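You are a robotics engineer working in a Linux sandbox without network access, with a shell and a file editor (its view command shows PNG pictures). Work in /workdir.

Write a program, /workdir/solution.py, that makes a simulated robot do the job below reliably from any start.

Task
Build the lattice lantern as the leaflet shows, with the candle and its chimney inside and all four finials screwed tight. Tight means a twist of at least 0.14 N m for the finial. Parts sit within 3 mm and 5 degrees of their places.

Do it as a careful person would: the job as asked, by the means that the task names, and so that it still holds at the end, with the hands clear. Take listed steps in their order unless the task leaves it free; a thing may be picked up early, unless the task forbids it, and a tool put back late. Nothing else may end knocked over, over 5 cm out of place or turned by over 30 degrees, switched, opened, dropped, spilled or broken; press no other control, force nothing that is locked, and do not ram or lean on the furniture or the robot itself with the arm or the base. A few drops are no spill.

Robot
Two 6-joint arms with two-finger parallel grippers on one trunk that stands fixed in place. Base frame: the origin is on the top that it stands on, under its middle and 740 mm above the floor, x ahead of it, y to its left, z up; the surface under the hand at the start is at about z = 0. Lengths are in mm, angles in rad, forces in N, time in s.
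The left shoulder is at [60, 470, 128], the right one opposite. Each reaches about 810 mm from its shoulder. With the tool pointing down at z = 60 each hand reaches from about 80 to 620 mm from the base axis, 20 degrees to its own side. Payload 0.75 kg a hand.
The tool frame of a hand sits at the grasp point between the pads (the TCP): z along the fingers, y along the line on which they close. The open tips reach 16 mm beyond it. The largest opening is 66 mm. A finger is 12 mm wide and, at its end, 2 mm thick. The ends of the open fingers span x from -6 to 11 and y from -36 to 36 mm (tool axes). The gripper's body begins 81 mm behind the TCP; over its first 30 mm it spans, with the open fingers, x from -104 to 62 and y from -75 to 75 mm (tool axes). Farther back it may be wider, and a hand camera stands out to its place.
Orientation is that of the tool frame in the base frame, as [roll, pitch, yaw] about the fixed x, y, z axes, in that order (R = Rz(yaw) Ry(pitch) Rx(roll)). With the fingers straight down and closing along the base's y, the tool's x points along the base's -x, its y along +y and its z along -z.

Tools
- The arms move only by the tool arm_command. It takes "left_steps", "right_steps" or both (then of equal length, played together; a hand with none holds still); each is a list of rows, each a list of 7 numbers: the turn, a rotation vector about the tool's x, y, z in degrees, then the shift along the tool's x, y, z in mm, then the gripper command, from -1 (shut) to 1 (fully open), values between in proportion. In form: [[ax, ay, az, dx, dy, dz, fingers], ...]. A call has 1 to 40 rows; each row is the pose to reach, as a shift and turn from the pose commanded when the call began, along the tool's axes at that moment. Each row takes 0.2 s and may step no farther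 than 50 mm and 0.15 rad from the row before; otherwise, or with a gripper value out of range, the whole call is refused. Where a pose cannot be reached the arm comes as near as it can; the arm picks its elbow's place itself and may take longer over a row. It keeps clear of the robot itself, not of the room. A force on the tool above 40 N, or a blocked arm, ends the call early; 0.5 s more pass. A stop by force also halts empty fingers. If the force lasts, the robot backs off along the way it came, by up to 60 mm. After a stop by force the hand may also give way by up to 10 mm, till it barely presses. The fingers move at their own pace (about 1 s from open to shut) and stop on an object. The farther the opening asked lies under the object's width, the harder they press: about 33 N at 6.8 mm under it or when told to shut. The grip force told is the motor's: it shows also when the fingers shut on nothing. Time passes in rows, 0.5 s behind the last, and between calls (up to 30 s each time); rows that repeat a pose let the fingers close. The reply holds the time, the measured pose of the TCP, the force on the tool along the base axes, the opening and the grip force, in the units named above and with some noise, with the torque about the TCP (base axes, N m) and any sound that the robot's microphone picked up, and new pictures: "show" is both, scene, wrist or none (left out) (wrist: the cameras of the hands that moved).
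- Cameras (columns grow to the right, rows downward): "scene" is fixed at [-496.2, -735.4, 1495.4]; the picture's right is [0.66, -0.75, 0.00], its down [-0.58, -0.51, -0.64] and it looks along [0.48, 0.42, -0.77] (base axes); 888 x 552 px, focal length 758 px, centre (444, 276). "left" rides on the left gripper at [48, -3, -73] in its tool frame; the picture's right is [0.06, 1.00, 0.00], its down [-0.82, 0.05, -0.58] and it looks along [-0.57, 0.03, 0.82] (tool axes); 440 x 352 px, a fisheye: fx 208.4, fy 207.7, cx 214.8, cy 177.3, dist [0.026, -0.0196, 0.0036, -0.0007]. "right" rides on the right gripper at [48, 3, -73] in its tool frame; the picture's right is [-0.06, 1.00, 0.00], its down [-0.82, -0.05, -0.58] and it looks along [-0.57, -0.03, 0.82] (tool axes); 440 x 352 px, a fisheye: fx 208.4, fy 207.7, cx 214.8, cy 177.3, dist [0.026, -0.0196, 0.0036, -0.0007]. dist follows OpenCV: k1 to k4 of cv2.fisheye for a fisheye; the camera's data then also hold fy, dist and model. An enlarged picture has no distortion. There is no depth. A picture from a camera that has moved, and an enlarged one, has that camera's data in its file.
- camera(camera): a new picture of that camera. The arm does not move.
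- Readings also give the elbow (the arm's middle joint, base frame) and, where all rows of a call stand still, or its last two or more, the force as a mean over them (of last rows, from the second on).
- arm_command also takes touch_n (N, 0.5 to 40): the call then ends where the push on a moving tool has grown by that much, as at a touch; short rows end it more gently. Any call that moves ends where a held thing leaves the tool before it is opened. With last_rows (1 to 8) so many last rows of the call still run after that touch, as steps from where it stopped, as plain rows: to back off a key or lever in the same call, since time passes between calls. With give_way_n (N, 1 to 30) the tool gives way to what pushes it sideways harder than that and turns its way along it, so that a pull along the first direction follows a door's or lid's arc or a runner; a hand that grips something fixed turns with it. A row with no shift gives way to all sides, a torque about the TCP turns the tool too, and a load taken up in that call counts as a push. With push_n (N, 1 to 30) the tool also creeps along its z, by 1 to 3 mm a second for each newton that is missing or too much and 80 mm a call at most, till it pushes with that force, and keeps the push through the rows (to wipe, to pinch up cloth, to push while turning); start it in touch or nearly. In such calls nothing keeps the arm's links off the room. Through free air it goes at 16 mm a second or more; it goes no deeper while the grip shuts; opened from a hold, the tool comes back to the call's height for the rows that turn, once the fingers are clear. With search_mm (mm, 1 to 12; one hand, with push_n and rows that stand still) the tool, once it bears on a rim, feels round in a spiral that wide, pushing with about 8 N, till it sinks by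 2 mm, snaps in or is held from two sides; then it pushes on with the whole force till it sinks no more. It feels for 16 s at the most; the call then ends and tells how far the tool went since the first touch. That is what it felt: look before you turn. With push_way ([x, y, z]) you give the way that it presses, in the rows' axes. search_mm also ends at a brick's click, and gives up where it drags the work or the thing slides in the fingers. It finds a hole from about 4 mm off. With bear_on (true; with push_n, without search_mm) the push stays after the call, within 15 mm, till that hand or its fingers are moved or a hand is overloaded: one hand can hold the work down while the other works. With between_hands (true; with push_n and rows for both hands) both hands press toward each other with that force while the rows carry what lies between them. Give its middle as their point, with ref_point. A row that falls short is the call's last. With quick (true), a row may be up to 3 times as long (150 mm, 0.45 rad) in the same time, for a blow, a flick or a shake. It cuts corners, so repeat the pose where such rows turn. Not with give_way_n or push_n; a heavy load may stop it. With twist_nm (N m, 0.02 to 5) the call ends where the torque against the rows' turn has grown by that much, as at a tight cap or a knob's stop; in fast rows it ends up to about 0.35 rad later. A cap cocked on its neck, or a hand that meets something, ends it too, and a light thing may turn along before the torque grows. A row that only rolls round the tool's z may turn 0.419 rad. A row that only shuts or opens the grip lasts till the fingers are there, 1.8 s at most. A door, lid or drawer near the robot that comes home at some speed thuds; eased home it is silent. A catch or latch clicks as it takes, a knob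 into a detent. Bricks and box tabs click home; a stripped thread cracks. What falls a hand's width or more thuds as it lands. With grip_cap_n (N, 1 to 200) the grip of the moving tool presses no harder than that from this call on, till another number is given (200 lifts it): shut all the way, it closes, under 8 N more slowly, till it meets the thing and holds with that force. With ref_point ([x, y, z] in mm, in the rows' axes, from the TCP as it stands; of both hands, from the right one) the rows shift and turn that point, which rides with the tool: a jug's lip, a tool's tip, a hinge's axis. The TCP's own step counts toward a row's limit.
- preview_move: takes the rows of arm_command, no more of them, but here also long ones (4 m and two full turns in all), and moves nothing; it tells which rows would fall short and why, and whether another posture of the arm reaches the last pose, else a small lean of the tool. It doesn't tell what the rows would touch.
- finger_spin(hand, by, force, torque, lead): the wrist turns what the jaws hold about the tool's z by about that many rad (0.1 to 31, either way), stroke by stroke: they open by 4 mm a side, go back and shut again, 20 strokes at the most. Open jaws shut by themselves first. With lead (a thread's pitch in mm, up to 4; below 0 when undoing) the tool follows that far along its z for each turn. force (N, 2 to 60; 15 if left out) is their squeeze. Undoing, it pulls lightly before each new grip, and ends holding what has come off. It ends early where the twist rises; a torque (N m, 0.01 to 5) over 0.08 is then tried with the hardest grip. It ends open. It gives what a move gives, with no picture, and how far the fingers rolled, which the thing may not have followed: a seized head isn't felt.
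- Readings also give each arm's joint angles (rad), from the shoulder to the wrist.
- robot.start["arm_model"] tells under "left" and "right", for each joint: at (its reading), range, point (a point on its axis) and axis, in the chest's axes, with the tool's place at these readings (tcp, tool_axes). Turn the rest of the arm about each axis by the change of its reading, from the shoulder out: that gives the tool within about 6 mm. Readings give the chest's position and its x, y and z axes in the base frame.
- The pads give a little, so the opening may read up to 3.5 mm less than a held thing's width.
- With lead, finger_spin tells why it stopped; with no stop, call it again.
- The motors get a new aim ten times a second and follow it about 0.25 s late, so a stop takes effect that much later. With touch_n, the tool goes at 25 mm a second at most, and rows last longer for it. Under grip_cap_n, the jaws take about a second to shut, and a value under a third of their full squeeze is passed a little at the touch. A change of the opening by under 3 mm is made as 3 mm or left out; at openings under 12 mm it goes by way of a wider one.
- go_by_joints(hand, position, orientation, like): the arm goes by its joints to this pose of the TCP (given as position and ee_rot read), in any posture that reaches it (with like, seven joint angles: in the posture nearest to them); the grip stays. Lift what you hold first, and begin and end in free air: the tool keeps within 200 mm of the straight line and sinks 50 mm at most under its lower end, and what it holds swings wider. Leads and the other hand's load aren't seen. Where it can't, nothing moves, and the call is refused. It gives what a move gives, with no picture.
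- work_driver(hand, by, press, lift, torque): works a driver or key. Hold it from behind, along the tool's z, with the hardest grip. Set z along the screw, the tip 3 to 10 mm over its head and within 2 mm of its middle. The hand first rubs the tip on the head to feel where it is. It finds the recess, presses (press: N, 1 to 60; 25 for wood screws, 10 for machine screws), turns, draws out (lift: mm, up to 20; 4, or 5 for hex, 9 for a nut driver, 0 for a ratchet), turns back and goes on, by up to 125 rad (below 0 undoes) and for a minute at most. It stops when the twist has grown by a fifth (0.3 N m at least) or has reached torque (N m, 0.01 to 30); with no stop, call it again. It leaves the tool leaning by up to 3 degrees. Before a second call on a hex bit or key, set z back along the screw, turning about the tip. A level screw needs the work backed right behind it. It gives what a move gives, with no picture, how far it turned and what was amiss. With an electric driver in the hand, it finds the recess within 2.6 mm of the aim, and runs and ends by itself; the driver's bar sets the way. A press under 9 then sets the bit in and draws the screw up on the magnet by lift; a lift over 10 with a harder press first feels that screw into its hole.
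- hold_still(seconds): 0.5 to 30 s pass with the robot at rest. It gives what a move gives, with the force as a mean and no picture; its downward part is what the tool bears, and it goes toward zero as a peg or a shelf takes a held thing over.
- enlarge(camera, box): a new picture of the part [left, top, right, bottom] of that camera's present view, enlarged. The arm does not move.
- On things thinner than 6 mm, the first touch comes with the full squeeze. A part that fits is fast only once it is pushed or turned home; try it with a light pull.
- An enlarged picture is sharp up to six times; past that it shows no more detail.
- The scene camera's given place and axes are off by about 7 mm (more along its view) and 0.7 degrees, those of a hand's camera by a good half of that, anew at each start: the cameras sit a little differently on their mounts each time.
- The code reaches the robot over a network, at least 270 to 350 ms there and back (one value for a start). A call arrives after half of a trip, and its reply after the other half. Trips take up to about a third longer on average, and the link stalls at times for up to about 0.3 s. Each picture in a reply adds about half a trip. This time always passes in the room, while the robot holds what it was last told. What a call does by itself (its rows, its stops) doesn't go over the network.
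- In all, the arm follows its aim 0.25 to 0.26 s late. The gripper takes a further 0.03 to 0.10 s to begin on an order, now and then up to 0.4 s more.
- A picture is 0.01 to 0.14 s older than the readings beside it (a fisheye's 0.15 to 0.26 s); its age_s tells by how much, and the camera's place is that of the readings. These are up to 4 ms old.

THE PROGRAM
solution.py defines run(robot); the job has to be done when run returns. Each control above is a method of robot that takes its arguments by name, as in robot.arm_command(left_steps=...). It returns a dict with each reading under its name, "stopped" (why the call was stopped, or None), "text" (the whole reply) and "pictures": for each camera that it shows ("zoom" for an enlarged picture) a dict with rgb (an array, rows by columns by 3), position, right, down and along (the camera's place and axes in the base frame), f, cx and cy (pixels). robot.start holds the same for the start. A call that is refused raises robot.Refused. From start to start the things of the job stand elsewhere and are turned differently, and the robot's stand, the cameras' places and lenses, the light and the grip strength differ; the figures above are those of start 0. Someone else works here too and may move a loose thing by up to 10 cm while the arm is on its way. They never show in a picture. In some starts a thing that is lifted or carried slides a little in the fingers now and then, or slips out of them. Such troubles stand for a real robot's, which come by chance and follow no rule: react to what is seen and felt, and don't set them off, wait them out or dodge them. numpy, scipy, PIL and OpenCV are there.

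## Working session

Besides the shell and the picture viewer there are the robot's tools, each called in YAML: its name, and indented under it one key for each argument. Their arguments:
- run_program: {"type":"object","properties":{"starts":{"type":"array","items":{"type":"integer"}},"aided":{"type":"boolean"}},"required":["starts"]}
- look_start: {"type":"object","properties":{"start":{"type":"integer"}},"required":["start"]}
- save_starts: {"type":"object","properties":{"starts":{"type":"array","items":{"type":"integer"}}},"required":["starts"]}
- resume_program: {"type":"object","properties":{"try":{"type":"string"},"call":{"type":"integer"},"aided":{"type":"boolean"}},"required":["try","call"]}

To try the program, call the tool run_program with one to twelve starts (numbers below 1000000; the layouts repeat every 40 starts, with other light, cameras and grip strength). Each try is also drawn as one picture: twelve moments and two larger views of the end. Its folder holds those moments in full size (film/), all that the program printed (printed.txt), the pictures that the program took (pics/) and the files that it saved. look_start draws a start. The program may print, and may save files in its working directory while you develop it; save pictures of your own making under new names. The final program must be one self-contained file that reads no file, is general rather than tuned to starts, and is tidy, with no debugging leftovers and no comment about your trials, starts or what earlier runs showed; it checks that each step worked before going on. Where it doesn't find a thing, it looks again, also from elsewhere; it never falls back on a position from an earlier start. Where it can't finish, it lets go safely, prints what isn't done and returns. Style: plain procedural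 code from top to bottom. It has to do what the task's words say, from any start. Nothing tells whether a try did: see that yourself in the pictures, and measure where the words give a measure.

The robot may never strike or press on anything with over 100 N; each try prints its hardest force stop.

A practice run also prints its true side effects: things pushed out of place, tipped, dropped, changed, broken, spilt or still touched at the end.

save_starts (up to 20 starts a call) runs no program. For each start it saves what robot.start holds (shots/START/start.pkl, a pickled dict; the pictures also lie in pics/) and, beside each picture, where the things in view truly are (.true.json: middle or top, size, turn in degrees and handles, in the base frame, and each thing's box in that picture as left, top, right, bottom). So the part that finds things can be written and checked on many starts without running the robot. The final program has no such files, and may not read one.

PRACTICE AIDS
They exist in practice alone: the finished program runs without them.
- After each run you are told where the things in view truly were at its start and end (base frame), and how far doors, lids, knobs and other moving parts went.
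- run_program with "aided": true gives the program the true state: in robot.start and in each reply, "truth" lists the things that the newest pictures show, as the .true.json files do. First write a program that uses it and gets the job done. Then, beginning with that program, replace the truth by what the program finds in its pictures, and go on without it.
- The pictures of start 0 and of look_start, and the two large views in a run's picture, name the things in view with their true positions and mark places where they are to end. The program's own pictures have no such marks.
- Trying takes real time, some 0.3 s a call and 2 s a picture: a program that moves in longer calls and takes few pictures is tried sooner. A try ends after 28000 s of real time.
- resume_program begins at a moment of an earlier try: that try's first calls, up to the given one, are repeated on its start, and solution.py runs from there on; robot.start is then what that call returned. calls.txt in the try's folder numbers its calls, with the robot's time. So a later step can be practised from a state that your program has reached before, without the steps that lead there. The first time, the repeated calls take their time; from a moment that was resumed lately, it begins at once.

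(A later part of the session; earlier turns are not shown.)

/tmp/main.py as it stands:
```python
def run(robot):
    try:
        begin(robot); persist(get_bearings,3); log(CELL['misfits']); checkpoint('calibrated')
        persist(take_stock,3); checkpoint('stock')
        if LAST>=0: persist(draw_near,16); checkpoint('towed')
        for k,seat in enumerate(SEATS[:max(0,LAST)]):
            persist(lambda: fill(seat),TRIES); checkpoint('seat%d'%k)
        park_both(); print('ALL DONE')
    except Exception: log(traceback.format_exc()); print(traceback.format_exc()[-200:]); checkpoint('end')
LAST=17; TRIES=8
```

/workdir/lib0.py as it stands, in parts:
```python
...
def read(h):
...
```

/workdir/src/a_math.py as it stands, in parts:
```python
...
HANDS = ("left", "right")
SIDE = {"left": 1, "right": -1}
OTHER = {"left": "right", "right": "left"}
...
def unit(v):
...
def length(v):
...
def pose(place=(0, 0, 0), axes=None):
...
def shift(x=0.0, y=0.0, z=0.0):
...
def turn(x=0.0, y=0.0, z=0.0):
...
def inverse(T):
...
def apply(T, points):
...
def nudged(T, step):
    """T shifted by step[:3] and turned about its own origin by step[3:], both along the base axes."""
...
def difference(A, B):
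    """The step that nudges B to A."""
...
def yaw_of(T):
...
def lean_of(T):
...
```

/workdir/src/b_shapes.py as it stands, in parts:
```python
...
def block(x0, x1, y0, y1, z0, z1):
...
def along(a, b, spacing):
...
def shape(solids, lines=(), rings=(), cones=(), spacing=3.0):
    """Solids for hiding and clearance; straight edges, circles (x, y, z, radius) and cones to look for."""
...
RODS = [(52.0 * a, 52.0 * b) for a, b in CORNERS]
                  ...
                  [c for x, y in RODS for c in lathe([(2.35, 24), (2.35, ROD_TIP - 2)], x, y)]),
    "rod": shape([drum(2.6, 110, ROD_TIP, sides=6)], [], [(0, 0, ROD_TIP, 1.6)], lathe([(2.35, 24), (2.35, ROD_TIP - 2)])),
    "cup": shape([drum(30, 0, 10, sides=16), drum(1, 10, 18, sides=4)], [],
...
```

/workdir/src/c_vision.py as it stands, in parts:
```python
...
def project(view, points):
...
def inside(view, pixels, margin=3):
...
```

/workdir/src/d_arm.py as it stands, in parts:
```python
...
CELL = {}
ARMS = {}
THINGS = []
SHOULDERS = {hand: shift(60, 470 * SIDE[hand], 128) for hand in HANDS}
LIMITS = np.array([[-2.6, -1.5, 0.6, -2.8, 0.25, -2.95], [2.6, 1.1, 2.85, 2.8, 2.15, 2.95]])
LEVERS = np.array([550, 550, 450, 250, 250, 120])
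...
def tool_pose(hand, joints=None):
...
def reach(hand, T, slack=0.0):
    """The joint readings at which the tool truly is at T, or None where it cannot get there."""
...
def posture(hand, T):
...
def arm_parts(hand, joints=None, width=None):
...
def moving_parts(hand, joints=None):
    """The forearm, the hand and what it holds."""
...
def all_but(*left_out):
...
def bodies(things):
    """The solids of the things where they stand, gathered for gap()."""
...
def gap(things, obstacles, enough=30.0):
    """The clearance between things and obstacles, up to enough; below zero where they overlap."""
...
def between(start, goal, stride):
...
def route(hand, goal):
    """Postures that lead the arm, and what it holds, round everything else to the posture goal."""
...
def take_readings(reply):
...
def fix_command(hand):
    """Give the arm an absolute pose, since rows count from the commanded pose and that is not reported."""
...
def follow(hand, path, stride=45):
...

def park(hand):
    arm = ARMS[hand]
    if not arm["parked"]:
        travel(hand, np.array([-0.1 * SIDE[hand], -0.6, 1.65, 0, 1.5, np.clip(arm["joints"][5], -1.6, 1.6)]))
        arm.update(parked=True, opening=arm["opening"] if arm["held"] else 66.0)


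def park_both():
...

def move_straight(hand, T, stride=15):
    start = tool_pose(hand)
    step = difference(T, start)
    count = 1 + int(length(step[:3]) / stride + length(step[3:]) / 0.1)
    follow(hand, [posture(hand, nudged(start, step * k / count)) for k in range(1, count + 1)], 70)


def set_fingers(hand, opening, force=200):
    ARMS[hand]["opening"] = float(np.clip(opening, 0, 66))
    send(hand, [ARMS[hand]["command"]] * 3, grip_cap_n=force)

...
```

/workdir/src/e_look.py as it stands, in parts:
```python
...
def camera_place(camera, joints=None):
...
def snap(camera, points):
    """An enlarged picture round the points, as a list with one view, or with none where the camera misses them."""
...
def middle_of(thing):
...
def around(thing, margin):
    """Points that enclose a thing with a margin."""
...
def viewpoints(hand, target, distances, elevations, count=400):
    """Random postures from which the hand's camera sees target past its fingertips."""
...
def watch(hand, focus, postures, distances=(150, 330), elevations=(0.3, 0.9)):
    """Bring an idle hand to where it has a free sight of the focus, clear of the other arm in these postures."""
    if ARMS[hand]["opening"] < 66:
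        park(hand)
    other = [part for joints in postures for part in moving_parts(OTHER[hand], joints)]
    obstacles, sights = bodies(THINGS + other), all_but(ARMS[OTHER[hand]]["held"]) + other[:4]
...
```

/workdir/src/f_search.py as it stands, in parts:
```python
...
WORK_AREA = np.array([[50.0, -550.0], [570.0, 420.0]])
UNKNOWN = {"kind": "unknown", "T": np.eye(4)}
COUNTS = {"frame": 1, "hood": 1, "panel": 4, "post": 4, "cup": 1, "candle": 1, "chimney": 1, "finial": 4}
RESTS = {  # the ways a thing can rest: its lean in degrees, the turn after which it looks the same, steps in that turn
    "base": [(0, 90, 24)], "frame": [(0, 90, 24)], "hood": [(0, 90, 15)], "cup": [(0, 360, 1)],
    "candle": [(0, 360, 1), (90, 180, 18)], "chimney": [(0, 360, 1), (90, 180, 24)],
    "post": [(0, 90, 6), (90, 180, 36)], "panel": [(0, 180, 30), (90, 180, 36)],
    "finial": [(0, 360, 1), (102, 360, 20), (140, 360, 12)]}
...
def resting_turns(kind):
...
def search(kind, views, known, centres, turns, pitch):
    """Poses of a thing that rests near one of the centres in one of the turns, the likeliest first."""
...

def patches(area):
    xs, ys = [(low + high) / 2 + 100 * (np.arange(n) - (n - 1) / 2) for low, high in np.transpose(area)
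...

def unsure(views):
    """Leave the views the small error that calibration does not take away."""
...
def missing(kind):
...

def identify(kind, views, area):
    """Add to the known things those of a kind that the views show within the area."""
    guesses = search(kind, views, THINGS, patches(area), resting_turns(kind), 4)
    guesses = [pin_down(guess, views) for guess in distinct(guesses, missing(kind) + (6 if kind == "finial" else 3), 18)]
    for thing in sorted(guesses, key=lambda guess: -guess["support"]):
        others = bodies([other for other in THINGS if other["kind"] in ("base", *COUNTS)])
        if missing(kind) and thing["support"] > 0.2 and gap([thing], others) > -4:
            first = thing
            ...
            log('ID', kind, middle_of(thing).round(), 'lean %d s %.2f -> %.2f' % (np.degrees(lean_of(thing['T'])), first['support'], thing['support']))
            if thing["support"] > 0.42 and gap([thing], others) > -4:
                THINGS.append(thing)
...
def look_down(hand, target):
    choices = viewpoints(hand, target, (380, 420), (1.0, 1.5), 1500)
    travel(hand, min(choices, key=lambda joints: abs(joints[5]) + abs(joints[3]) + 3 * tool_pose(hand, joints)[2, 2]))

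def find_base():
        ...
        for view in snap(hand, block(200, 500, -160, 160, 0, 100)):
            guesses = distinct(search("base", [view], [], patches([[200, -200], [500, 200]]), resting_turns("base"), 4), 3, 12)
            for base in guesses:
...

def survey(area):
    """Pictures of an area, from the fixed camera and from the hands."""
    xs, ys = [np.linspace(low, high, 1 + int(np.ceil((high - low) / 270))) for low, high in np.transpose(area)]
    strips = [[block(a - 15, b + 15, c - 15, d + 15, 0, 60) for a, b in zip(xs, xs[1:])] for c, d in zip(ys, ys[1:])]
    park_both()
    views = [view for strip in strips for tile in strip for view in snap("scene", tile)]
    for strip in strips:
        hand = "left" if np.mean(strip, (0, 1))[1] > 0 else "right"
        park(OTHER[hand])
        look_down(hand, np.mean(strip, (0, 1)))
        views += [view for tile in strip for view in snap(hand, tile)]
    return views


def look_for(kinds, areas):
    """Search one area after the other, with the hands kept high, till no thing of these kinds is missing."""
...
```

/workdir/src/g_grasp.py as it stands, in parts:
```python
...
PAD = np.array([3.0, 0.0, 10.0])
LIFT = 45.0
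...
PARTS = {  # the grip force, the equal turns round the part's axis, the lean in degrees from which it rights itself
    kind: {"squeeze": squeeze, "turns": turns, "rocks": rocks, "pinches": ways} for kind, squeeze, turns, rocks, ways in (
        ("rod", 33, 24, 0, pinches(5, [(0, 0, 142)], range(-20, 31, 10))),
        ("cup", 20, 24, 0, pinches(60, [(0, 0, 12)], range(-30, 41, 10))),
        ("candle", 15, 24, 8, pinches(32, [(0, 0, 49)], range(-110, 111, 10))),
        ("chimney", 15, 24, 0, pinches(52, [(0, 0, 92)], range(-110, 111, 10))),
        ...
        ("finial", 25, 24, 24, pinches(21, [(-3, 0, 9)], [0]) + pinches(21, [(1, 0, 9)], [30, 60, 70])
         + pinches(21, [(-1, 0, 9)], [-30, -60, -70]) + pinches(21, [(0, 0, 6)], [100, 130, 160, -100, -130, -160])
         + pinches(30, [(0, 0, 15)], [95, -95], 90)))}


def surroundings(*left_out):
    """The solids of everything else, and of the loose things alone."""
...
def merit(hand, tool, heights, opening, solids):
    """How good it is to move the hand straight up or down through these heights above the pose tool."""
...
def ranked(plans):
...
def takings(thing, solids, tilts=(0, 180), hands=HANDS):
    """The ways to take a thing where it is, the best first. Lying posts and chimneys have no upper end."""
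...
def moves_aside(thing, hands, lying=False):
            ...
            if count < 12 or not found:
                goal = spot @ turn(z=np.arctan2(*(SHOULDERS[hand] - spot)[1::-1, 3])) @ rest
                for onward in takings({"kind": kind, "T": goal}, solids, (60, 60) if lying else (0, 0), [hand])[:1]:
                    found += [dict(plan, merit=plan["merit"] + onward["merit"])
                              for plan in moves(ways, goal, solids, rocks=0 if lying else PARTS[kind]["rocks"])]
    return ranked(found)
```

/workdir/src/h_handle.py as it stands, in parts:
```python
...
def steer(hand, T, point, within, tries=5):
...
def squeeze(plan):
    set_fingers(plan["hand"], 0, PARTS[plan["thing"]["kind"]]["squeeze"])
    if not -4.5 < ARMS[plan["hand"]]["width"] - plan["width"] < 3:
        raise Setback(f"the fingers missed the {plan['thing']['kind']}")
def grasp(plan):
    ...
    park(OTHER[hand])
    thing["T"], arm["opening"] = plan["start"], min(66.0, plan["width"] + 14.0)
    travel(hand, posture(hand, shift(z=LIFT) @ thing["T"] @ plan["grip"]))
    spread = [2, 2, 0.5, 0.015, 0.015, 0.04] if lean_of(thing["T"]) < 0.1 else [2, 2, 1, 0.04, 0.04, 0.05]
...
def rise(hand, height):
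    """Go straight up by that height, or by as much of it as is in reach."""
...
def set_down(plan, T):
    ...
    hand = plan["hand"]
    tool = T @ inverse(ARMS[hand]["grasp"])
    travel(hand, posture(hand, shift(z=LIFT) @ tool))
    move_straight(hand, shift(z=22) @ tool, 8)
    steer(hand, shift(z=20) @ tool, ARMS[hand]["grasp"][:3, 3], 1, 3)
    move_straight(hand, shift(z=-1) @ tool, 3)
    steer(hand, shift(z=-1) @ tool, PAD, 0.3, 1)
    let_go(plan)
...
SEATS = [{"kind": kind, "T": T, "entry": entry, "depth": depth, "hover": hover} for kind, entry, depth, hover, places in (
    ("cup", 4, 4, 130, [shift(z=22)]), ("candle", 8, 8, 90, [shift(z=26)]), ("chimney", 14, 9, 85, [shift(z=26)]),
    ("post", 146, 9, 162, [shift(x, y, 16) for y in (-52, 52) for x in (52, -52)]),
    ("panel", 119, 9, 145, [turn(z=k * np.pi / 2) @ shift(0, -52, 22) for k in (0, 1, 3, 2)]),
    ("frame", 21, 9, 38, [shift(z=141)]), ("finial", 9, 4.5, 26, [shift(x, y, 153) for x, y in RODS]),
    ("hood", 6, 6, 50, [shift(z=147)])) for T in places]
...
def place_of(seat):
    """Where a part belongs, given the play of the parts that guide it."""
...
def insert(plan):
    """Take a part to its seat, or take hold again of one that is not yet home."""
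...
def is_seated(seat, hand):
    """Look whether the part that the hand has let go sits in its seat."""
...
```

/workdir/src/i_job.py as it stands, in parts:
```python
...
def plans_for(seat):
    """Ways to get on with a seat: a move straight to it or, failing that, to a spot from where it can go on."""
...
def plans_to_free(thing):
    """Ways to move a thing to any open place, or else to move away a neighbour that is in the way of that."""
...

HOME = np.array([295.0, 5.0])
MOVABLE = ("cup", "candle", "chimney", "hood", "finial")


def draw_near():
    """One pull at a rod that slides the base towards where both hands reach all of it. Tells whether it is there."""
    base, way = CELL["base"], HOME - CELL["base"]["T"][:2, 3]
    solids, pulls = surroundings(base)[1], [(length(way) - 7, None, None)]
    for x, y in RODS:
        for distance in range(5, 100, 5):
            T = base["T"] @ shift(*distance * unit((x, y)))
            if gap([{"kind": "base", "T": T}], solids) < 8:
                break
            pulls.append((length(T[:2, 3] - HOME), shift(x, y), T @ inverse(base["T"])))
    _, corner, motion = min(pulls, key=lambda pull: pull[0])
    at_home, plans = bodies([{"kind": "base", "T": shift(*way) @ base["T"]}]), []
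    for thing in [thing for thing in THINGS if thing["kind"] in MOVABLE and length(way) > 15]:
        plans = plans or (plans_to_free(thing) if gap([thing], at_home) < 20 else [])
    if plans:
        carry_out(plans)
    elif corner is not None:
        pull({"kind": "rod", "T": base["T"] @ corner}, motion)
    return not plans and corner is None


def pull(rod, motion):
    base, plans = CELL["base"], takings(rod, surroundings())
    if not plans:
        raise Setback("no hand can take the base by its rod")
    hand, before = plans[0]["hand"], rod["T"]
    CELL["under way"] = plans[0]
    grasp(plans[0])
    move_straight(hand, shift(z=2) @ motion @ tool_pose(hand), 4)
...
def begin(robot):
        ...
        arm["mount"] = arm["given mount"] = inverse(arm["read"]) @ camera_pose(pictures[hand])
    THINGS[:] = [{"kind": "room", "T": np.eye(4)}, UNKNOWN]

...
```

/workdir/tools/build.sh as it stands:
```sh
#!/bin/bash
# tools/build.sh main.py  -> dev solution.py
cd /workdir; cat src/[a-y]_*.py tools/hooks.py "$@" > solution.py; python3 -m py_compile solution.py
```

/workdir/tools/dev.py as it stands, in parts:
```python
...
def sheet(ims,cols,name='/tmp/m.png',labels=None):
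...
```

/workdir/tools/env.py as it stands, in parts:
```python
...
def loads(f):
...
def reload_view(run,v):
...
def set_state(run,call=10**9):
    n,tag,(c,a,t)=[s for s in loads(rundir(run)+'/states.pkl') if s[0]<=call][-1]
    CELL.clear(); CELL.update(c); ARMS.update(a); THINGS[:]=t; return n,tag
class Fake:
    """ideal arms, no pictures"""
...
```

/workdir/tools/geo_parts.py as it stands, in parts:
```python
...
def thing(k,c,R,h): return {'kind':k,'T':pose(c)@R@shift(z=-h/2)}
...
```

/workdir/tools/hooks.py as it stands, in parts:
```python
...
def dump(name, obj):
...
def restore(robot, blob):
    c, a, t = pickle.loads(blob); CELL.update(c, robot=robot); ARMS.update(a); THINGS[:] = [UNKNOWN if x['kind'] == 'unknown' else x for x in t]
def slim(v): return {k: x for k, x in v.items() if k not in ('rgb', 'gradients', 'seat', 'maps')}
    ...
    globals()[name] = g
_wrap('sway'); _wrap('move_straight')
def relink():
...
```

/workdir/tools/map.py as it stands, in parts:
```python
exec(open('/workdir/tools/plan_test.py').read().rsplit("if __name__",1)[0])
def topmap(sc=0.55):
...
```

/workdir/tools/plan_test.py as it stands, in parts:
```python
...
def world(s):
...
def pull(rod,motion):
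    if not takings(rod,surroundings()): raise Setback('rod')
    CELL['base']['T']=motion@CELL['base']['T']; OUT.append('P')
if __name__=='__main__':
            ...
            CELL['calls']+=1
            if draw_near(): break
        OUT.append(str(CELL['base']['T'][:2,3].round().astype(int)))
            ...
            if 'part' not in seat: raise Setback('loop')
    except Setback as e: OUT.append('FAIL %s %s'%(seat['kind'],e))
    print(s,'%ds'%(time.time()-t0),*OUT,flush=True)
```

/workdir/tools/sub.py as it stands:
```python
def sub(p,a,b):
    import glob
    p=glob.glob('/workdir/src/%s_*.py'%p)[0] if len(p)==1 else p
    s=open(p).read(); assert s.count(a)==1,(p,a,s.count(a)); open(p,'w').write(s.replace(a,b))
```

```bash
cd /workdir && cat tools/det_test.py | head -12; python3 - <<'E'
exec(open('/workdir/tools/env.py').read())
S=loads('runs/023_start25/surveys.pkl')[0]
print([(v['camera'],v['call'],v['focus'][:2].round(),round(v['f']/v['range'],2)) for v in S['views']])
V=[reload_view('023_start25',v) for v in S['views']]
c={'kind':'chimney','T':shift(82,-261,25)}
V=[v for v in V if inside(v,project(v,c['T'][:3,3]),-20)]
ims=[]
for v in V:
    im=v['rgb'].astype(np.uint8).copy(); cv2.circle(im,tuple(project(v,c['T'][:3,3]).astype(int)),4,(255,0,0),1); ims.append(im)
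sheet(ims,2,labels=[v['camera']+str(v['call']) for v in V])
E
```

```text
exec(open('/workdir/tools/env.py').read())
import truths
NAME={'grooved post':'post','lattice panel':'panel','candle cup':'cup','pillar candle':'candle','chimney':'chimney','top frame':'frame','copper hood':'hood','finial':'finial'}
def truth(s):
    T=truths.load(s); p=min([x['centre'] for x in T if x['name']=='grooved post'],key=lambda c:c[1])
    W=CELL['base']['T']@shift(55-p[0],150-p[1],-12)
    return [(NAME[x['name']],apply(W,x['centre']),x['tilt']) for x in T if x['name'] in NAME]
if __name__=='__main__':
  for run in sys.argv[1:]:
    s=int(run.split('start')[1]); set_state(run); V=[reload_view(run,v) for v in CELL['survey']]; TR=truth(s)
    for v in V:
        v['believed']=v['T']; v.setdefault('focus',v['T'][:3,3]+v['range']*rays(v,np.array(v['rgb'].shape[1::-1])/2))
[('scene', 44, array([ 180., -429.]), np.float64(1.46)), ('scene', 45, array([ 440., -429.]), np.float64(1.52)), ('scene', 46, array([ 180., -186.]), np.float64(1.61)), ('scene', 47, array([ 440., -186.]), np.float64(1.67)), ('scene', 48, array([180.,  56.]), np.float64(1.72)), ('scene', 49, array([440.,  56.]), np.float64(1.79)), ('scene', 50, array([180., 299.]), np.float64(1.81)), ('scene', 51, array([440., 299.]), np.float64(1.89)), ('right', 53, array([ 180., -429.]), np.float64(1.01)), ('right', 54, array([ 440., -429.]), np.float64(1.2)), ('right', 56, array([ 180., -186.]), np.float64(0.62)), ('right', 57, array([ 440., -186.]), np.float64(0.81)), ('left', 60, array([180.,  56.]), np.float64(0.64)), ('left', 61, array([440.,  56.]), np.float64(0.78)), ('left', 63, array([180., 299.]), np.float64(0.65)), ('left', 64, array([440., 299.]), np.float64(0.93))]
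```

View /tmp/m.png

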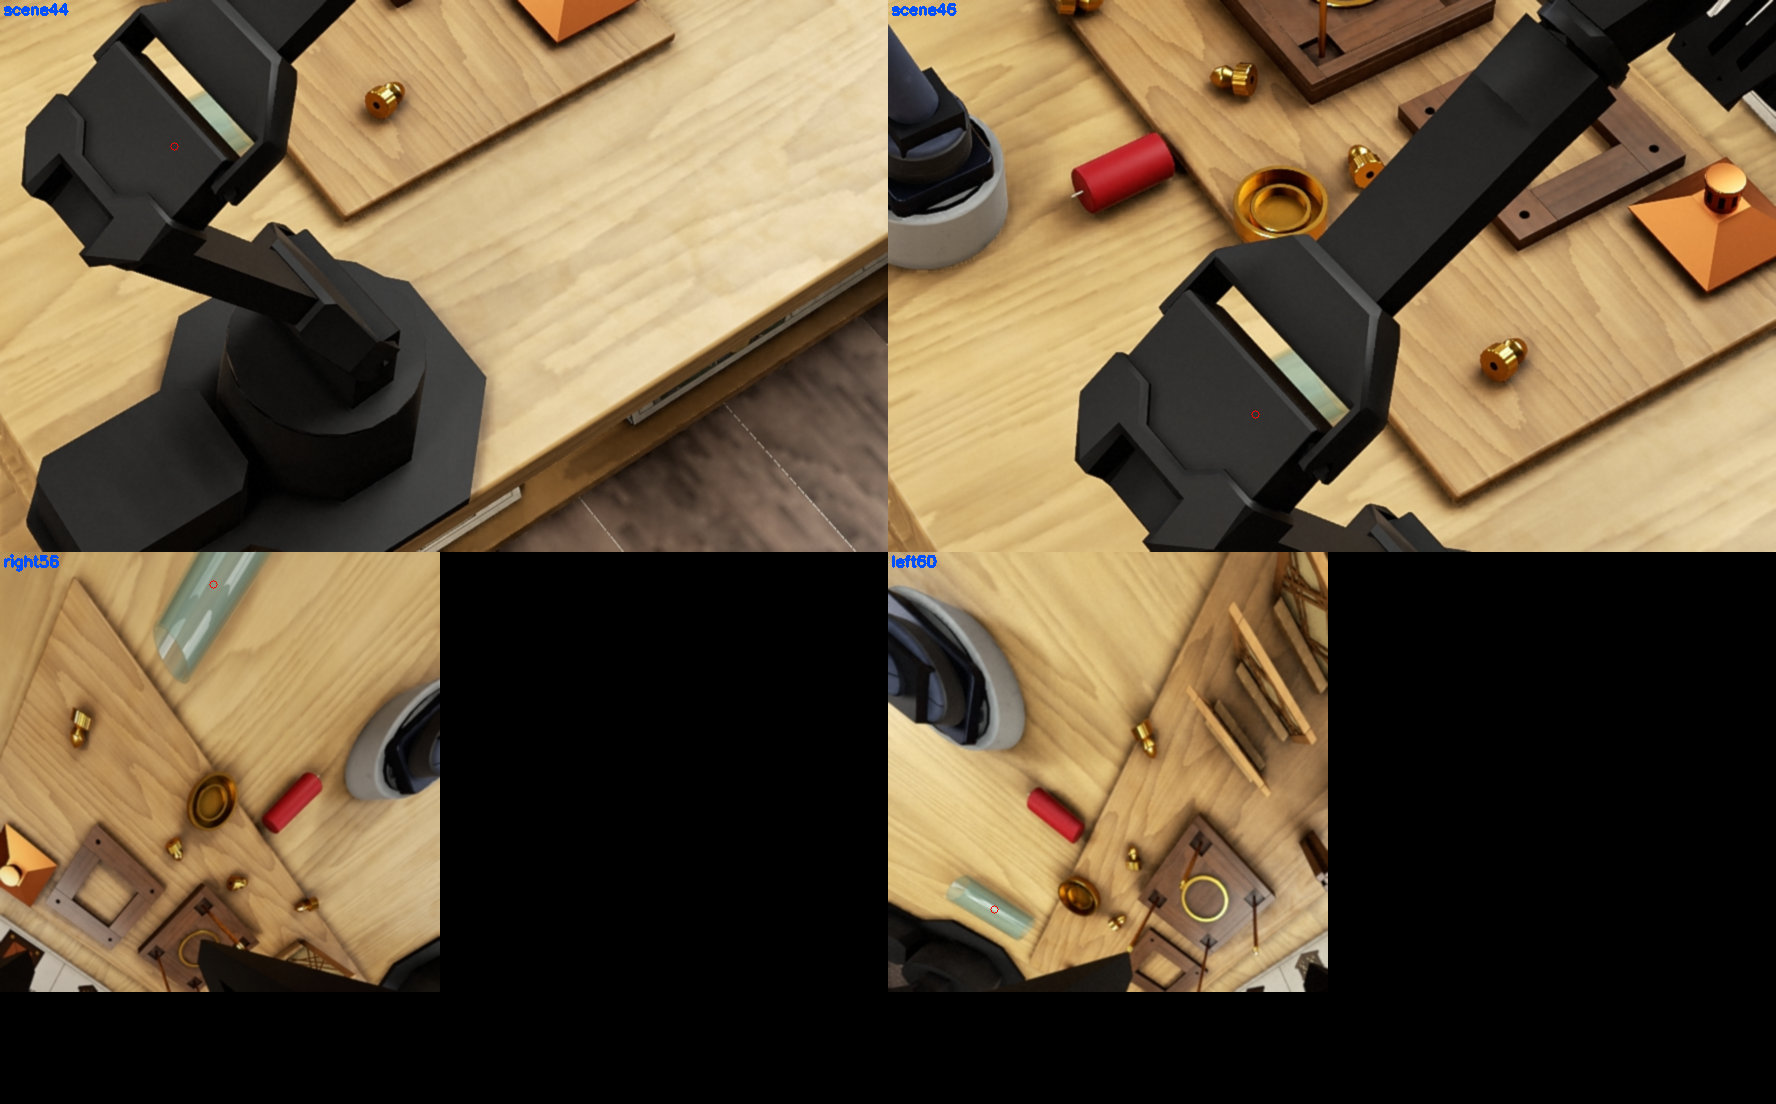

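```bash
cd /workdir && python3 - <<'E'
exec(open('tools/sub.py').read())
# ---- survey / identification
sub('f','''COUNTS = {"frame": 1, "hood": 1, "panel": 4, "post": 4, "cup": 1, "candle": 1, "chimney": 1, "finial": 4}''',
 '''COUNTS = {"frame": 1, "hood": 1, "post": 4, "cup": 1, "candle": 1, "panel": 4, "chimney": 1, "finial": 4}''')
sub('f','''"panel": [(0, 180, 30), (90, 180, 36)],''','''"panel": [(0, 180, 30)],''')
s=open('src/f_search.py').read(); a=s.index('def survey(area)'); b=s.index('def look_for')
s=s[:a]+'''def survey(area):
    """Pictures of an area, from the fixed camera and from the hands."""
    tiles = [block(x - 105, x + 105, y - 105, y + 105, 0, 60) for x, y in patches(area, 200)]
    park_both()
    views = [view for tile in tiles for view in snap("scene", tile)]
    for tile in tiles:
        hand = "left" if np.mean(tile, 0)[1] > 0 else "right"
        park(OTHER[hand])
        look_down(hand, np.mean(tile, 0))
        views += snap(hand, tile)
    return views


'''+s[b:]
a=s.index('def patches(area)'); b=s.index('def unsure')
s=s[:a]+'''def patches(area, size):
    """The middles of squares of that size that cover the area."""
    xs, ys = [along([low], [high], (high - low) / np.ceil((high - low) / size))[:, 0] for low, high in np.transpose(area)]
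    return [(x, y) for y in ys for x in xs]


'''+s[b:]
open('src/f_search.py','w').write(s)
sub('f','patches(area), resting','patches(area, 100), resting')
sub('f','''search("base", [view], [], patches([[200, -200], [500, 200]]), resting_turns("base"), 4), 3, 12)''','''search("base", [view], [], patches([[200, -200], [500, 200]], 100), resting_turns("base"), 4), 3, 12)''')
sub('f','''def identify(kind, views, area):''','''def has_room(thing):
    others = [other for other in THINGS if other["kind"] in RESTS]
    return gap([thing], bodies(others)) > -4 and all(length(middle_of(thing) - middle_of(other)) > 14 for other in others)


def identify(kind, views, area):''')
sub('f','''        others = bodies([other for other in THINGS if other["kind"] in ("base", *COUNTS)])
        if missing(kind) and thing["support"] > 0.2 and gap([thing], others) > -4:''','''        if missing(kind) and thing["support"] > 0.26 and has_room(thing):''')
sub('f','''> 0.42 and gap([thing], others) > -4:''','''> 0.42 and has_room(thing):''')
sub('f','''    choices = viewpoints(hand, target, (380, 420), (1.0, 1.5), 1500)
    travel(hand, min(choices, key=lambda joints: abs(joints[5]) + abs(joints[3]) + 3 * tool_pose(hand, joints)[2, 2]))''',
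'''    obstacles = bodies(THINGS)
    choices = [joints for joints in viewpoints(hand, target, (330, 420), (0.9, 1.5), 1500)
               if gap(moving_parts(hand, joints), obstacles) >= 30]
    travel(hand, min(choices, key=lambda joints: abs(joints[5]) + abs(joints[3]) + 3 * tool_pose(hand, joints)[2, 2],
                     default=ARMS[hand]["joints"]))''')
E
python3 - <<'E'
exec(open('/workdir/tools/env.py').read())
set_state('023_start25',43); THINGS[:]=[THINGS[0],UNKNOWN]
def travel(h,j): ARMS[h]['joints']=j
for x,y in patches(WORK_AREA,200):
    h='left' if y>0 else 'right'; t0=time.time(); CELL['calls']+=1; look_down(h,(x,y,30)); e=camera_place(h)[:3,3]; d=e-(x,y,30)
    print(round(x),round(y),ARMS[h]['joints'],round(length(d)),round(np.degrees(np.arcsin(d[2]/length(d)))),'%.1fs'%(time.time()-t0))
E
```

```text
137 -453 [ 0.67 -0.81  1.93 -0.11  2.07 -0.02] 352 83 0.2s
310 -453 [ 0.02 -0.3   1.68  0.    1.79  0.02] 333 83 0.4s
483 -453 [ 0.01  0.16  0.93  0.01  1.97 -0.08] 399 77 0.3s
137 -259 [ 1.28 -0.28  1.54 -0.05  1.96  0.03] 368 86 0.4s
310 -259 [ 0.73 -0.02  1.35 -0.04  1.85 -0.  ] 344 84 0.4s
483 -259 [ 0.3   0.43  0.78  0.15  1.91 -0.07] 333 76 0.3s
137 -65 [1.34 0.14 0.96 0.01 1.97 0.02] 395 78 0.3s
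310 -65 [ 1.01  0.38  0.81 -0.02  1.89 -0.08] 343 78 0.3s
483 -65 [ 0.63  0.44  0.81  0.15  1.63 -0.  ] 331 65 0.2s
137 129 [-1.35 -0.3   1.65  0.02  1.61  0.02] 354 71 0.4s
310 129 [-0.94  0.1   1.21  0.02  1.73  0.08] 346 76 0.3s
483 129 [-0.86  0.19  1.19  0.23  1.47  0.01] 340 63 0.2s
137 323 [-0.79 -0.36  1.69 -0.09  1.98 -0.  ] 357 84 0.4s
310 323 [-0.52 -0.23  1.58  0.01  1.77  0.03] 346 80 0.4s
483 323 [-0.31  0.1   1.1  -0.01  1.79  0.06] 384 73 0.4s
```

```bash
cd /workdir && cat >> tools/sub.py <<'E'
def subdef(p,name,new):
    """replace the whole top-level def"""
    import glob,re
    p=glob.glob('/workdir/src/%s_*.py'%p)[0] if len(p)==1 else p
    s=open(p).read(); m=re.search(r'^def %s\(.*?(?=^\S|\Z)'%name,s,re.S|re.M); assert m,(p,name)
    open(p,'w').write(s[:m.start()]+(new.strip('\n')+'\n\n\n' if new else '')+s[m.end():])
E
python3 - <<'E'
exec(open('tools/sub.py').read())
subdef('d','travel','''
def way_up(hand, joints):
    """Postures straight above this one, up to where the hand is clear of the things round it, also when it opens."""
    things, others, path = bodies(all_but(ROOM, ARMS[hand]["held"])), bodies([ROOM] + arm_parts(OTHER[hand])), []
    while gap(moving_parts(hand, joints) + arm_parts(hand, joints, 66)[3:], things) < 20:
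        joints = reach(hand, shift(z=10) @ tool_pose(hand, joints), 0.05)
        if joints is None or gap(moving_parts(hand, joints), others) < 0:
            break
        path.append(joints)
    return path


def travel(hand, goal, opening=66.0):
    """Go to a posture: slowly up into the open, across by a free way, and slowly down."""
    arm = ARMS[hand]
    if arm["adrift"]:
        fix_command(hand)
    follow(hand, way_up(hand, arm["joints"]))
    arm["opening"] = arm["opening"] if arm["held"] else opening
    down = way_up(hand, goal)[::-1] + [goal]
    path = [arm["joints"]] + route(hand, down[0])
    follow(hand, [between(*path[:2], 15)[0], *path[1:-1], *between(*path[-2:], 10)[1:][-3:], *down])
''')
subdef('d','park','''
def park(hand):
    arm = ARMS[hand]
    if not arm["parked"]:
        travel(hand, np.array([-0.1 * SIDE[hand], -0.6, 1.65, 0, 1.5, np.clip(arm["joints"][5], -1.6, 1.6)]))
        arm["parked"] = True
''')
subdef('d','move_straight','''
def move_straight(hand, T, stride=15):
    """Move the tool to T along a line, and ease in at the end."""
    step, poses, left = difference(tool_pose(hand), T), [], 0.0
    distance = length(step[:3]) + 10 * stride * length(step[3:]) + 0.01
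    while left < distance:
        poses.insert(0, nudged(T, step * left / distance))
        left += min(stride, 1.2 + left / 3)
    follow(hand, [posture(hand, S) for S in poses], 70)
''')
sub('d','THINGS = []\n','THINGS = []\nROOM = {"kind": "room", "T": np.eye(4)}\n')
sub('i','[{"kind": "room", "T": np.eye(4)}, UNKNOWN]','[ROOM, UNKNOWN]')
sub('e','''    if ARMS[hand]["opening"] < 66:
        park(hand)
''','')
sub('h','''    thing["T"], arm["opening"] = plan["start"], min(66.0, plan["width"] + 14.0)
    travel(hand, posture(hand, shift(z=LIFT) @ thing["T"] @ plan["grip"]))''','''    thing["T"] = plan["start"]
    travel(hand, posture(hand, shift(z=LIFT) @ thing["T"] @ plan["grip"]), min(66.0, plan["width"] + 14.0))''')
sub('h','''    if not -4.5 < ARMS[plan["hand"]]["width"] - plan["width"] < 3:''','''    if not min(plan["width"] - 4.5, 0.55 * plan["width"]) < ARMS[plan["hand"]]["width"] < plan["width"] + 4:''')
sub('h','''    tool = T @ inverse(ARMS[hand]["grasp"])
    travel''','''    tool = shift(z=2.5 if lean_of(T) > 1 else 0) @ T @ inverse(ARMS[hand]["grasp"])
    travel''')
sub('h','''    move_straight(hand, shift(z=-1) @ tool, 3)
    steer(hand, shift(z=-1) @ tool, PAD, 0.3, 1)''','''    move_straight(hand, tool, 3)
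    steer(hand, tool, PAD, 0.3, 1)''')
subdef('g','pinches','''
def pinches(width, spots, tilts, twists=(0,)):
    """Poses of the tool in a part's own axes: the pads at a spot, the hand tilted from the part's top by so many
    degrees and, over a part that lies, twisted about the vertical."""
    return [{"width": width, "tilt": tilt, "merit": -0.04 * abs(tilt - 15) - 0.15 * abs(twist),
             "grip": pose(spot) @ turn(x=np.radians(twist)) @ turn(y=np.pi + np.radians(tilt)) @ pose(-PAD)}
            for spot, tilt, twist in product(spots, tilts, twists)]
''')
sub('g','''+ pinches(21, [(0, 0, 6)], [100, 130, 160, -100, -130, -160])
         + pinches(30, [(0, 0, 15)], [95, -95], 90)))}''','''+ pinches(21, [(0, 0, 6)], [100, 130, 160, -100, -130, -160])
         + pinches(25, [(0, 0, 6)], [70, 100, 130, -70, -100, -130], [25, -25])
         + pinches(30, [(0, 0, 13)], [70, 100, 130, -70, -100, -130], [55, -55, 90])))}''')
sub('g','''rocks=0 if lying else PARTS''','''rocks=PARTS''')
sub('i','HOME = np.array([295.0, 5.0])','HOME = np.array([287.0, 0.0])')
subdef('i','draw_near','''
def draw_near():
    """One move towards having the base where both hands reach all of it. Tells whether it is there."""
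    base, plans = CELL["base"], []
    at_home = bodies([{"kind": "base", "T": shift(*HOME, base["T"][2, 3])}])
    for thing in [thing for thing in THINGS if thing["kind"] in MOVABLE]:
        plans = plans or (plans_to_free(thing) if gap([thing], at_home) < MOVABLE[thing["kind"]] else [])
    finials = [thing for thing in THINGS if thing["kind"] == "finial"]
    solids, pulls = surroundings(base, *finials)[1], [(base["T"], None)]
    for (x, y), angle in product(RODS, np.radians([0, -22, 22, -45, 45])):
        way = apply(turn(z=angle), unit((x, y, 0)))
        for distance in range(5, 35 if angle else 100, 5):
            T = base["T"] @ pose((x, y, 0) + distance * way) @ turn(z=distance * np.sin(angle) / 225) @ shift(-x, -y)
            if gap([dict(base, T=T)], solids) < min(7, gap([base], solids)):
                break
            pulls.append((T, shift(x, y)))

    def cost(T, corner):
        crowding = 8 - gap(finials, bodies([dict(base, T=T)]), 8)
        return length(T[:2, 3] - HOME) ** 2 / 30 + 500 * yaw_of(T) ** 2 + 0.8 * crowding + 2.5 * (corner is not None)

    T, corner = min(pulls, key=lambda pull: cost(*pull))
    if plans:
        carry_out(plans)
    elif corner is not None:
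        pull({"kind": "rod", "T": base["T"] @ corner}, shift(*((T - base["T"]) @ corner)[:2, 3]))
    return not plans and corner is None
''')
sub('i','''MOVABLE = ("cup", "candle", "chimney", "hood", "finial")''','''MOVABLE = {"cup": 10, "candle": 20, "chimney": 20, "hood": 20, "finial": 29}  # and the room they need beside the base''')
sub('tools/hooks.py',"[UNKNOWN if x['kind'] == 'unknown' else x for x in t]","[{'unknown': UNKNOWN, 'room': ROOM}.get(x['kind'], x) for x in t]")
sub('tools/env.py',"THINGS[:]=t;","THINGS[:]=[{'unknown': UNKNOWN, 'room': ROOM}.get(x['kind'], x) for x in t];")
sub('tools/plan_test.py',"""    CELL['base']['T']=motion@CELL['base']['T']; OUT.append('P')""","""    b=CELL['base']; r=(rod['T']-b['T'])[:3,3]; d=motion[:3,3]; p=rod['T'][:3,3]
    b['T']=motion@pose(p)@turn(z=np.cross(r,d)[2]/16600)@pose(-p)@b['T']; OUT.append('P')
    for t in THINGS:
        while t['kind']=='finial' and gap([t],bodies([b]))<0: t['T']=pose(2*unit(d))@t['T']; OUT[-1]+='!'""")
E
(timeout 570 python3 tools/plan_test.py "[4,8,32,33,43,44,51]" > /tmp/p1.txt 2>&1 &) ; timeout 570 python3 tools/plan_test.py "[3,11,21,27,31,61,67,71]"; cat /tmp/p1.txt
```

```text
3 15s P P [287  -1] _r-130 >l70 >r60 >r60 >r70
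11 24s P!!!!!!!!!!!! P [285  -5] pan(-35,60,20) _l100 >l-70 >r-70 >r70 FAIL finial none
21 15s P P [287  -1] can(-19,-70,0) >l70 _l100 >l-70 >r70 _r-130 >r-70
27 22s _r100 P P P [287  -1] _r100 >l60 >l70 >r60 >r60
31 22s _r70 >l30 >r0 P P [293   2] >l70 _r-130 >r70
61 14s P P [287  -1] can(-19,70,0) >l70 >l60 >r60 _r100 >r-70
67 15s _r-100 P P P [287  -1] _r130 >l60 >l70 _r100 >r-70 >r-70
71 33s _r100 >l30 >r0 P!!!!!!!!!!!!!!!!!!!!!!!! P [293   2] _l-130 >l70 >r60
4 32s >l-70 P!!!!!!!!!!!! P [293   2] can(-24,70,0) >l-70 _l-70 >r-70 >l60
8 19s _r100 P P P [287  -1] >l60 _l100 >l-70 >r-70 FAIL finial none
32 13s P P [284   4] pan(-35,60,20) >l70 >l70 >r60 >l-70
33 34s >l60 P P [287  -1] _r-130 _l100 >l-70 >r-70 _r-130 >r-70
43 17s P P [287  -1] _r100 >l70 _r100 >l70 >r-70 >r60
44 16s _r-130 >l60 P P [293   2] can(-18,70,0) >l60 >r-70 _l100 >r70
51 15s _r130 P [286  -1] _l100 >l-70 >l70 >r70 _r-100 >r-70
```

```bash
cd /workdir && python3 - <<'E'
exec(open('tools/sub.py').read())
sub('b','''    "rod": shape(''','''    "lantern": shape([block(-75, 75, -75, 75, 0, 22), block(-70, 70, -70, 70, 0, 185)]),
    "rod": shape(''')
sub('i','''MOVABLE = {"cup": 10, "candle": 20, "chimney": 20, "hood": 20, "finial": 29}  # and the room they need beside the base''','''MOVABLE = ("cup", "candle", "chimney", "hood", "finial")''')
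sub('i','''    at_home = bodies([{"kind": "base", "T": shift(*HOME, base["T"][2, 3])}])
    for thing in [thing for thing in THINGS if thing["kind"] in MOVABLE]:
        plans = plans or (plans_to_free(thing) if gap([thing], at_home) < MOVABLE[thing["kind"]] else [])
''','''    for thing in [thing for thing in THINGS if thing["kind"] in MOVABLE]:
        built = {"kind": "lantern" if thing["kind"] in ("finial", "hood") else "base", "T": shift(*HOME, 12)}
        if gap([thing], bodies([built])) < 12 or not takings(thing, (bodies([built, ROOM]), bodies([built]))):
            plans = plans or plans_to_free(thing)
''')
sub('i','''        crowding = 8 - gap(finials, bodies([dict(base, T=T)]), 8)
''','''        crowding = sum(max(0, 95 - np.abs(apply(inverse(T), middle_of(finial))).max()) for finial in finials)
''')
sub('i','0.8 * crowding','crowding')
E
(timeout 570 python3 tools/plan_test.py "[4,8,32,33,0,1,2,5,7,9,10,12,13]" > /tmp/p1.txt 2>&1 &) ; timeout 570 python3 tools/plan_test.py "[3,11,71,111,15,16,18,20,22,25,28,29]"; sleep 10; cat /tmp/p1.txt
```

```text
3 21s P P [287  -1] _r-130 >l70 >r60 >r60 >r70
11 31s P!!!!!!! [293  -8] >r-70 _l100 >l-70 >r60 FAIL finial none
71 31s _r100 P!!!!!!!!!!!!!!!!!!!!!!!! P [293   2] _l-130 >l-70 >l30 >r60 >r30
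111 25s _r70 P P [293   2] >l70 >l30 >r60 >r30
15 18s P P [287  -1] can(-18,70,0) _l100 >l-70 >l70 >r60 >l70
16 24s P P [287  -1] _r130 >l-70 >l70 >r70 >r60
18 20s P P P [287  -1] >l-70 >r-60 _l100 >r70
20 28s can>r20 >l60 P P [287  -1] >l70 >r70 _r130 >r-70
22 26s chi>l10 P P [287  -1] can(-17,70,0) >l60 _r100 _l130 >l-70 >r60 >r-70
25 28s >r-60 P P [287  -1] can_l90 can(-18,70,0) chi(-22,30,0) >l60 _r130 >l70 >r60
28 19s P P [287  -1] can(-28,70,0) >l60 >l70 _r100 >r70 _r100 >r-70
29 25s _r70 P P [293   2] chi(-13,30,0) >l70 >r60 >r-70 >r60
4 32s >l-70 P!!!!!!!!!!!! P [293   2] can(-24,70,0) >l-70 _l-70 >r-70 >l60
8 28s _r100 P P P [287  -1] >l60 _l100 >l-70 >r-70 FAIL finial none
32 22s P P [284   4] pan(-35,60,20) >l70 >l70 >r60 >l-70
33 41s >l60 P P [287  -1] _r-130 _l100 >l-70 >r-70 _r-130 >r-70
0 30s P P P [287  -1] can(-17,70,0) _l100 >l60 _r-130 >l70 >r60 >l60
1 20s P P P [286   2] can(-17,70,0) chi(-21,30,0) >l70 >l-60 >r60 FAIL finial none
2 22s _r100 >l70 P P [287  -1] can(-24,70,0) >l70 >r-70 _r100 >r-70
5 29s can>r10 _l-100 P P [293   2] >l60 >l70 _r100 >r60 >l60
7 16s P [286  -1] >l-70 >l70 >r60 _r130 >r-70
9 29s P P [287  -1] >l70 _l100 >l-70 >r60 _r100 >r-70
10 22s >r60 P P P [287  -1] can(-24,70,0) >l70 >l70 >l60
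```

```bash
cd /workdir && python3 - <<'E'
exec(open('tools/sub.py').read())
sub('i','+ crowding +','+ crowding ** 2 / 14 +')
sub('tools/plan_test.py',"OUT.append('FAIL %s %s'%(seat['kind'],e))","""
        OUT.append('FAIL %s %s'%(seat['kind'],e)); pickle.dump((CELL,ARMS,THINGS),open('/tmp/fail%d.pkl'%s,'wb'))
        for t in THINGS:
            if t['kind']==seat['kind'] and 'seat' not in t: OUT.append('%s ax%s %s'%(middle_of(t).round(),t['T'][:3,2],[(w['hand'],w['tilt'],w['width'],int(w['merit'])) for w in takings(t,surroundings(t))]))""")
E
(timeout 570 python3 tools/plan_test.py "[4,8,1]" > /tmp/p1.txt 2>&1 &) ; timeout 570 python3 tools/plan_test.py "[11,71,12]"; sleep 10; cat /tmp/p1.txt
```

```text
11 43s P!!!! P!!!!! [288  -7] pan(-36,-70,20) _l100 >l-70 >r-70 >r70 FAIL finial none [230.  86.  21.] ax[-0.77  0.6  -0.21] []
71 42s _r100 P!!!!!!!!!!! P P [290   0] >l30 >r30 >r60 FAIL finial none [362.  88.  20.] ax[-0.96  0.2  -0.21] []
12 25s cup>r10 P P [287  -1] can(-26,70,0) _r100 _l100 >l-70 >r60 >r-70
4 45s >l-70 P!!!!!!! P P [288  -2] can(-24,70,0) >l-70 >l70 >l60
8 28s _r100 P P P [287  -1] >l60 _l100 >l-70 >r-70 FAIL finial none [135. -46.   8.] ax[-0.98 -0.02 -0.21] [('left', -100, 21, -9), ('right', -100, 21, -9), ('left', -100, 25, -10), ('right', -100, 25, -10), ('right', -100, 25, -13), ('left', -100, 25, -13), ('right', -100, 30, -14), ('left', -100, 30, -14), ('left', 100, 30, -15), ('right', -100, 30, -15), ('right', 100, 30, -16), ('left', -100, 30, -16), ('right', 100, 30, -17), ('left', 100, 30, -17)]
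1 20s P P P [286   2] can(-17,70,0) chi(-21,30,0) >l70 >l-60 >r60 FAIL finial none [148. 133.  13.] ax[-0.52  0.   -0.86] [('left', 100, 21, -5), ('left', 130, 21, -5), ('left', -130, 21, -6), ('left', 160, 21, -6), ('left', -160, 21, -7), ('left', 130, 25, -9), ('left', 130, 25, -10), ('left', -130, 25, -12), ('left', 100, 25, -12), ('left', -130, 25, -13), ('left', 100, 25, -14), ('right', 130, 25, -14), ('left', -100, 21, -17), ('right', -130, 25, -22)]
```

```bash
cd /workdir && python3 - <<'E'
exec(open('tools/sub.py').read())
sub('g','''[70, 100, 130, -70, -100, -130], [55, -55, 90])))}''','''[70, 100, 130, -70, -100, -130], [55, -55])
         + pinches(30, [(0, y, 13) for y in (0, -4, 4)], [95, -95], [90])))}''')
sub('g','''                goal = spot @ turn(z=np.arctan2(*(SHOULDERS[hand] - spot)[1::-1, 3])) @ rest''','''                goal = spot @ turn(z=np.arctan2(*(SHOULDERS[hand] - spot)[1::-1, 3]) + 0.5 * (count % 3 - 1)) @ rest''')
E
(timeout 570 python3 tools/plan_test.py "[8,71]" > /tmp/p1.txt 2>&1 &) ; timeout 570 python3 tools/plan_test.py "[1,41]"; sleep 20; cat /tmp/p1.txt
```

```text
1 19s P P P [286   2] can(-17,70,0) chi(-21,30,0) >l70 _l100 >l70 >r60 >r-60
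41 20s P P P [286   2] can(-17,70,0) chi(-21,30,0) >l70 _l100 >l70 >r70 >r70
8 29s _r100 P P P [287  -1] >l60 _l100 >l70 >r60 _l-100 >l60
```

```bash
cd /workdir && cat /tmp/p1.txt; cat > /tmp/m_post.py <<'E'
def low_plan(seat, axis):
    post = seat['part']; solids = surroundings(post); found = []
    for hand, pinch, k in product(HANDS, pinches(22, [(0, 0, 76)], range(-10, 21, 5)), range(4)):
        T = place_of(seat) @ shift(z=6) @ turn(z=k * np.pi / 2); tool = T @ pinch['grip']
        if axis is None or abs(tool[axis, 1]) > 0.7:
            found.append(dict(pinch, hand=hand, thing=post, k=k, merit=-0.1 * abs(pinch['tilt']) + merit(hand, tool, (-3, 30, 60, 80), 36, solids)))
    return ranked(found)[0]
def tool_of(p, seat): return place_of(seat) @ shift(z=6) @ turn(z=p['k'] * np.pi / 2) @ p['grip']
def see(seat, hand):
    post = seat['part']; post['T'] = place_of(seat) @ shift(z=3)
    locate(look_at(around(post, 30), (hand, 'scene')), post, [1, 1, 3, 0.015, 0.015, 0.06], middle_of(post))
    d = difference(inverse(CELL['base']['T']) @ post['T'], inverse(CELL['base']['T']) @ place_of(seat)) * DEG
    return d
def hover(seat, axis):
    p = low_plan(seat, axis); hand = p['hand']; park(OTHER[hand])
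    travel(hand, posture(hand, shift(z=80) @ tool_of(p, seat)), 36)
    d = see(seat, hand); tool = tool_of(p, seat)
    move_straight(hand, shift(z=20) @ tool); steer(hand, shift(z=18) @ tool, PAD, 1.5, 2)
    move_straight(hand, tool, 6); steer(hand, tool, PAD, 0.7, 3)
    return p, hand, tool, d
def strokes(hand, tool, points, stride=1.0):
    P = [np.zeros(3)] + [np.array(p, float) for p in points]
    rows = [r for a, b in zip(P, P[1:]) for r in list(np.linspace(a, b, 2 + int(length(b - a) / stride))[1:]) + [b]]
    follow(hand, [posture(hand, tool @ pose(r)) for r in rows])
def attempt(seat, method, axis):
    p, hand, tool, d0 = hover(seat, axis if method in 'AB' else None)
    if method == 'A':
        set_fingers(hand, 27); strokes(hand, tool, [(0, 5, 0), (0, -5, 0), (0, 0, 0)])
    if method == 'B':
        for s in (1, -1):
            move_straight(hand, tool @ shift(y=2 * s)); set_fingers(hand, 0, 3); set_fingers(hand, 32)
    if method == 'C':
        set_fingers(hand, 0, 1.5); strokes(hand, tool, [(3, 3, 0), (-3, -3, .5), (3, 3, 1), (3, -3, 1), (-3, 3, 1.5), (3, -3, 2), (0, 0, 3)], 1.7)
    if method == 'D':
        set_fingers(hand, 0, 12); move_straight(hand, shift(z=5) @ tool, 3)
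        strokes(hand, tool, [(2.5 * a, 2.5 * b, -2 + .5 * k) for k, (a, b) in enumerate([(1, 1), (-1, -1), (1, 1), (-1, -1), (1, 1), (-1, -1), (1, 1), (-1, -1), (1, 1), (0, 0)])], 1.8)
    if method == 'E':
        set_fingers(hand, 25); strokes(hand, tool, [(4, 4, 0), (-4, -4, 0), (0, 0, 0), (4, -4, 0), (-4, 4, 0), (0, 0, 0)], 1.5)
    set_fingers(hand, 36); rise(hand, 70); d = see(seat, hand)
    log('EXP', method, axis, hand, p['tilt'], 'yaxis', tool[:2, 1].round(), d0, '->', d, 'OK' if d[2] < 2 else 'no', round(seat['part']['support'], 2))
    return d[2] < 2
def reset(seat):
    p, hand, tool, d0 = hover(seat, None); r = np.random.default_rng(CELL['calls'])
    set_fingers(hand, 0, 20); move_straight(hand, shift(z=14) @ tool, 4)
    move_straight(hand, shift(*r.choice([-1, 1], 2), 9) @ tool, 4); set_fingers(hand, 36); rise(hand, 70); d = see(seat, hand)
    log('RESET', d); return d[2] > 2
def experiment(seat, first):
    count = 0; seated = False
    while count < 14:
        if seated:
            if count >= (7 if first else 0): return
            if not reset(seat): count += 0.5; continue
        CELL['m'] = CELL.get('m', CELL['calls']) + 1; method = 'ABCDE'[CELL['m'] % 5]; count += 1
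        seated = attempt(seat, method, 0) or (method in 'AB' and attempt(seat, method, 1))
_plans_for = plans_for
def fill(seat):
    if "part" in seat and is_seated(seat, seat["hand"]): return True
    if "part" in seat and seat['kind'] == 'post':
        if seat.get('tried', 0) > 1: raise KeyError('post')
        seat['tried'] = seat.get('tried', 0) + 1
        experiment(seat, 'm' not in CELL); seat['hand'] = 'left' if ARMS['right']['parked'] else 'right'; return False
    if missing(seat["kind"]): look_for([seat["kind"]], [WORK_AREA])
    carry_out(plans_for(seat)); return False
E
tools/build.sh /tmp/m_post.py /tmp/main.py; cat > /tmp/dry.py <<'E'
exec(open('/workdir/tools/plan_test.py').read().rsplit("OUT=[]",1)[0])
DEG=1
world(6); st=pickle.load(open('/workdir/shots/6/start.pkl','rb')); CELL['robot']=Fake(st); CELL['base']['T']=shift(287,0,12)
for h in HANDS: ARMS[h].update(adrift=True,parked=False)
take_readings(st)
def look_at(*a): return []
def refit(*a): return 1
def locate(v,t,*a): t['support']=1
def squeeze(p): set_fingers(p['hand'],p['width']); ARMS[p['hand']]['opening']=0
def log(*a): print(*a)
exec(open('/tmp/m_post.py').read())
for seat in SEATS[3:7]:
    carry_out(plans_for(seat))
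    for m in 'ABCDE' if seat is SEATS[3] else 'A':
        attempt(seat,m,0)
    attempt(seat,'A',1); reset(seat); print(CELL['robot'].rows,CELL['robot'].n)
E
python3 /tmp/dry.py | cut -c1-100
```

```text
8 29s _r100 P P P [287  -1] >l60 _l100 >l70 >r60 _l-100 >l60
71 40s _r100 P!!!!!!!!!!! P P [290   0] >l30 >l30 >r60 FAIL finial none [362.  88.  20.] ax[-0.96  0.2  -0.21] []
PLAN post left tilt 45 drop 10 merit -14 [380. 325.  12.] lean 0 seatTraceback (most recent call last):
  File "/tmp/dry.py", line 13, in <module>
    carry_out(plans_for(seat))
    ~~~~~~~~~^^^^^^^^^^^^^^^^^
  File "/workdir/solution.py", line 1436, in carry_out
    insert(plan)
    ~~~~~~^^^^^^
  File "/workdir/solution.py", line 1373, in insert
    push_home(hand, seat, plan["drop"])
    ~~~~~~~~~^^^^^^^^^^^^^^^^^^^^^^^^^^
  File "/workdir/solution.py", line 1318, in push_home
    raise Setback(f"the {kind} sticks")
Setback: the post sticks
```

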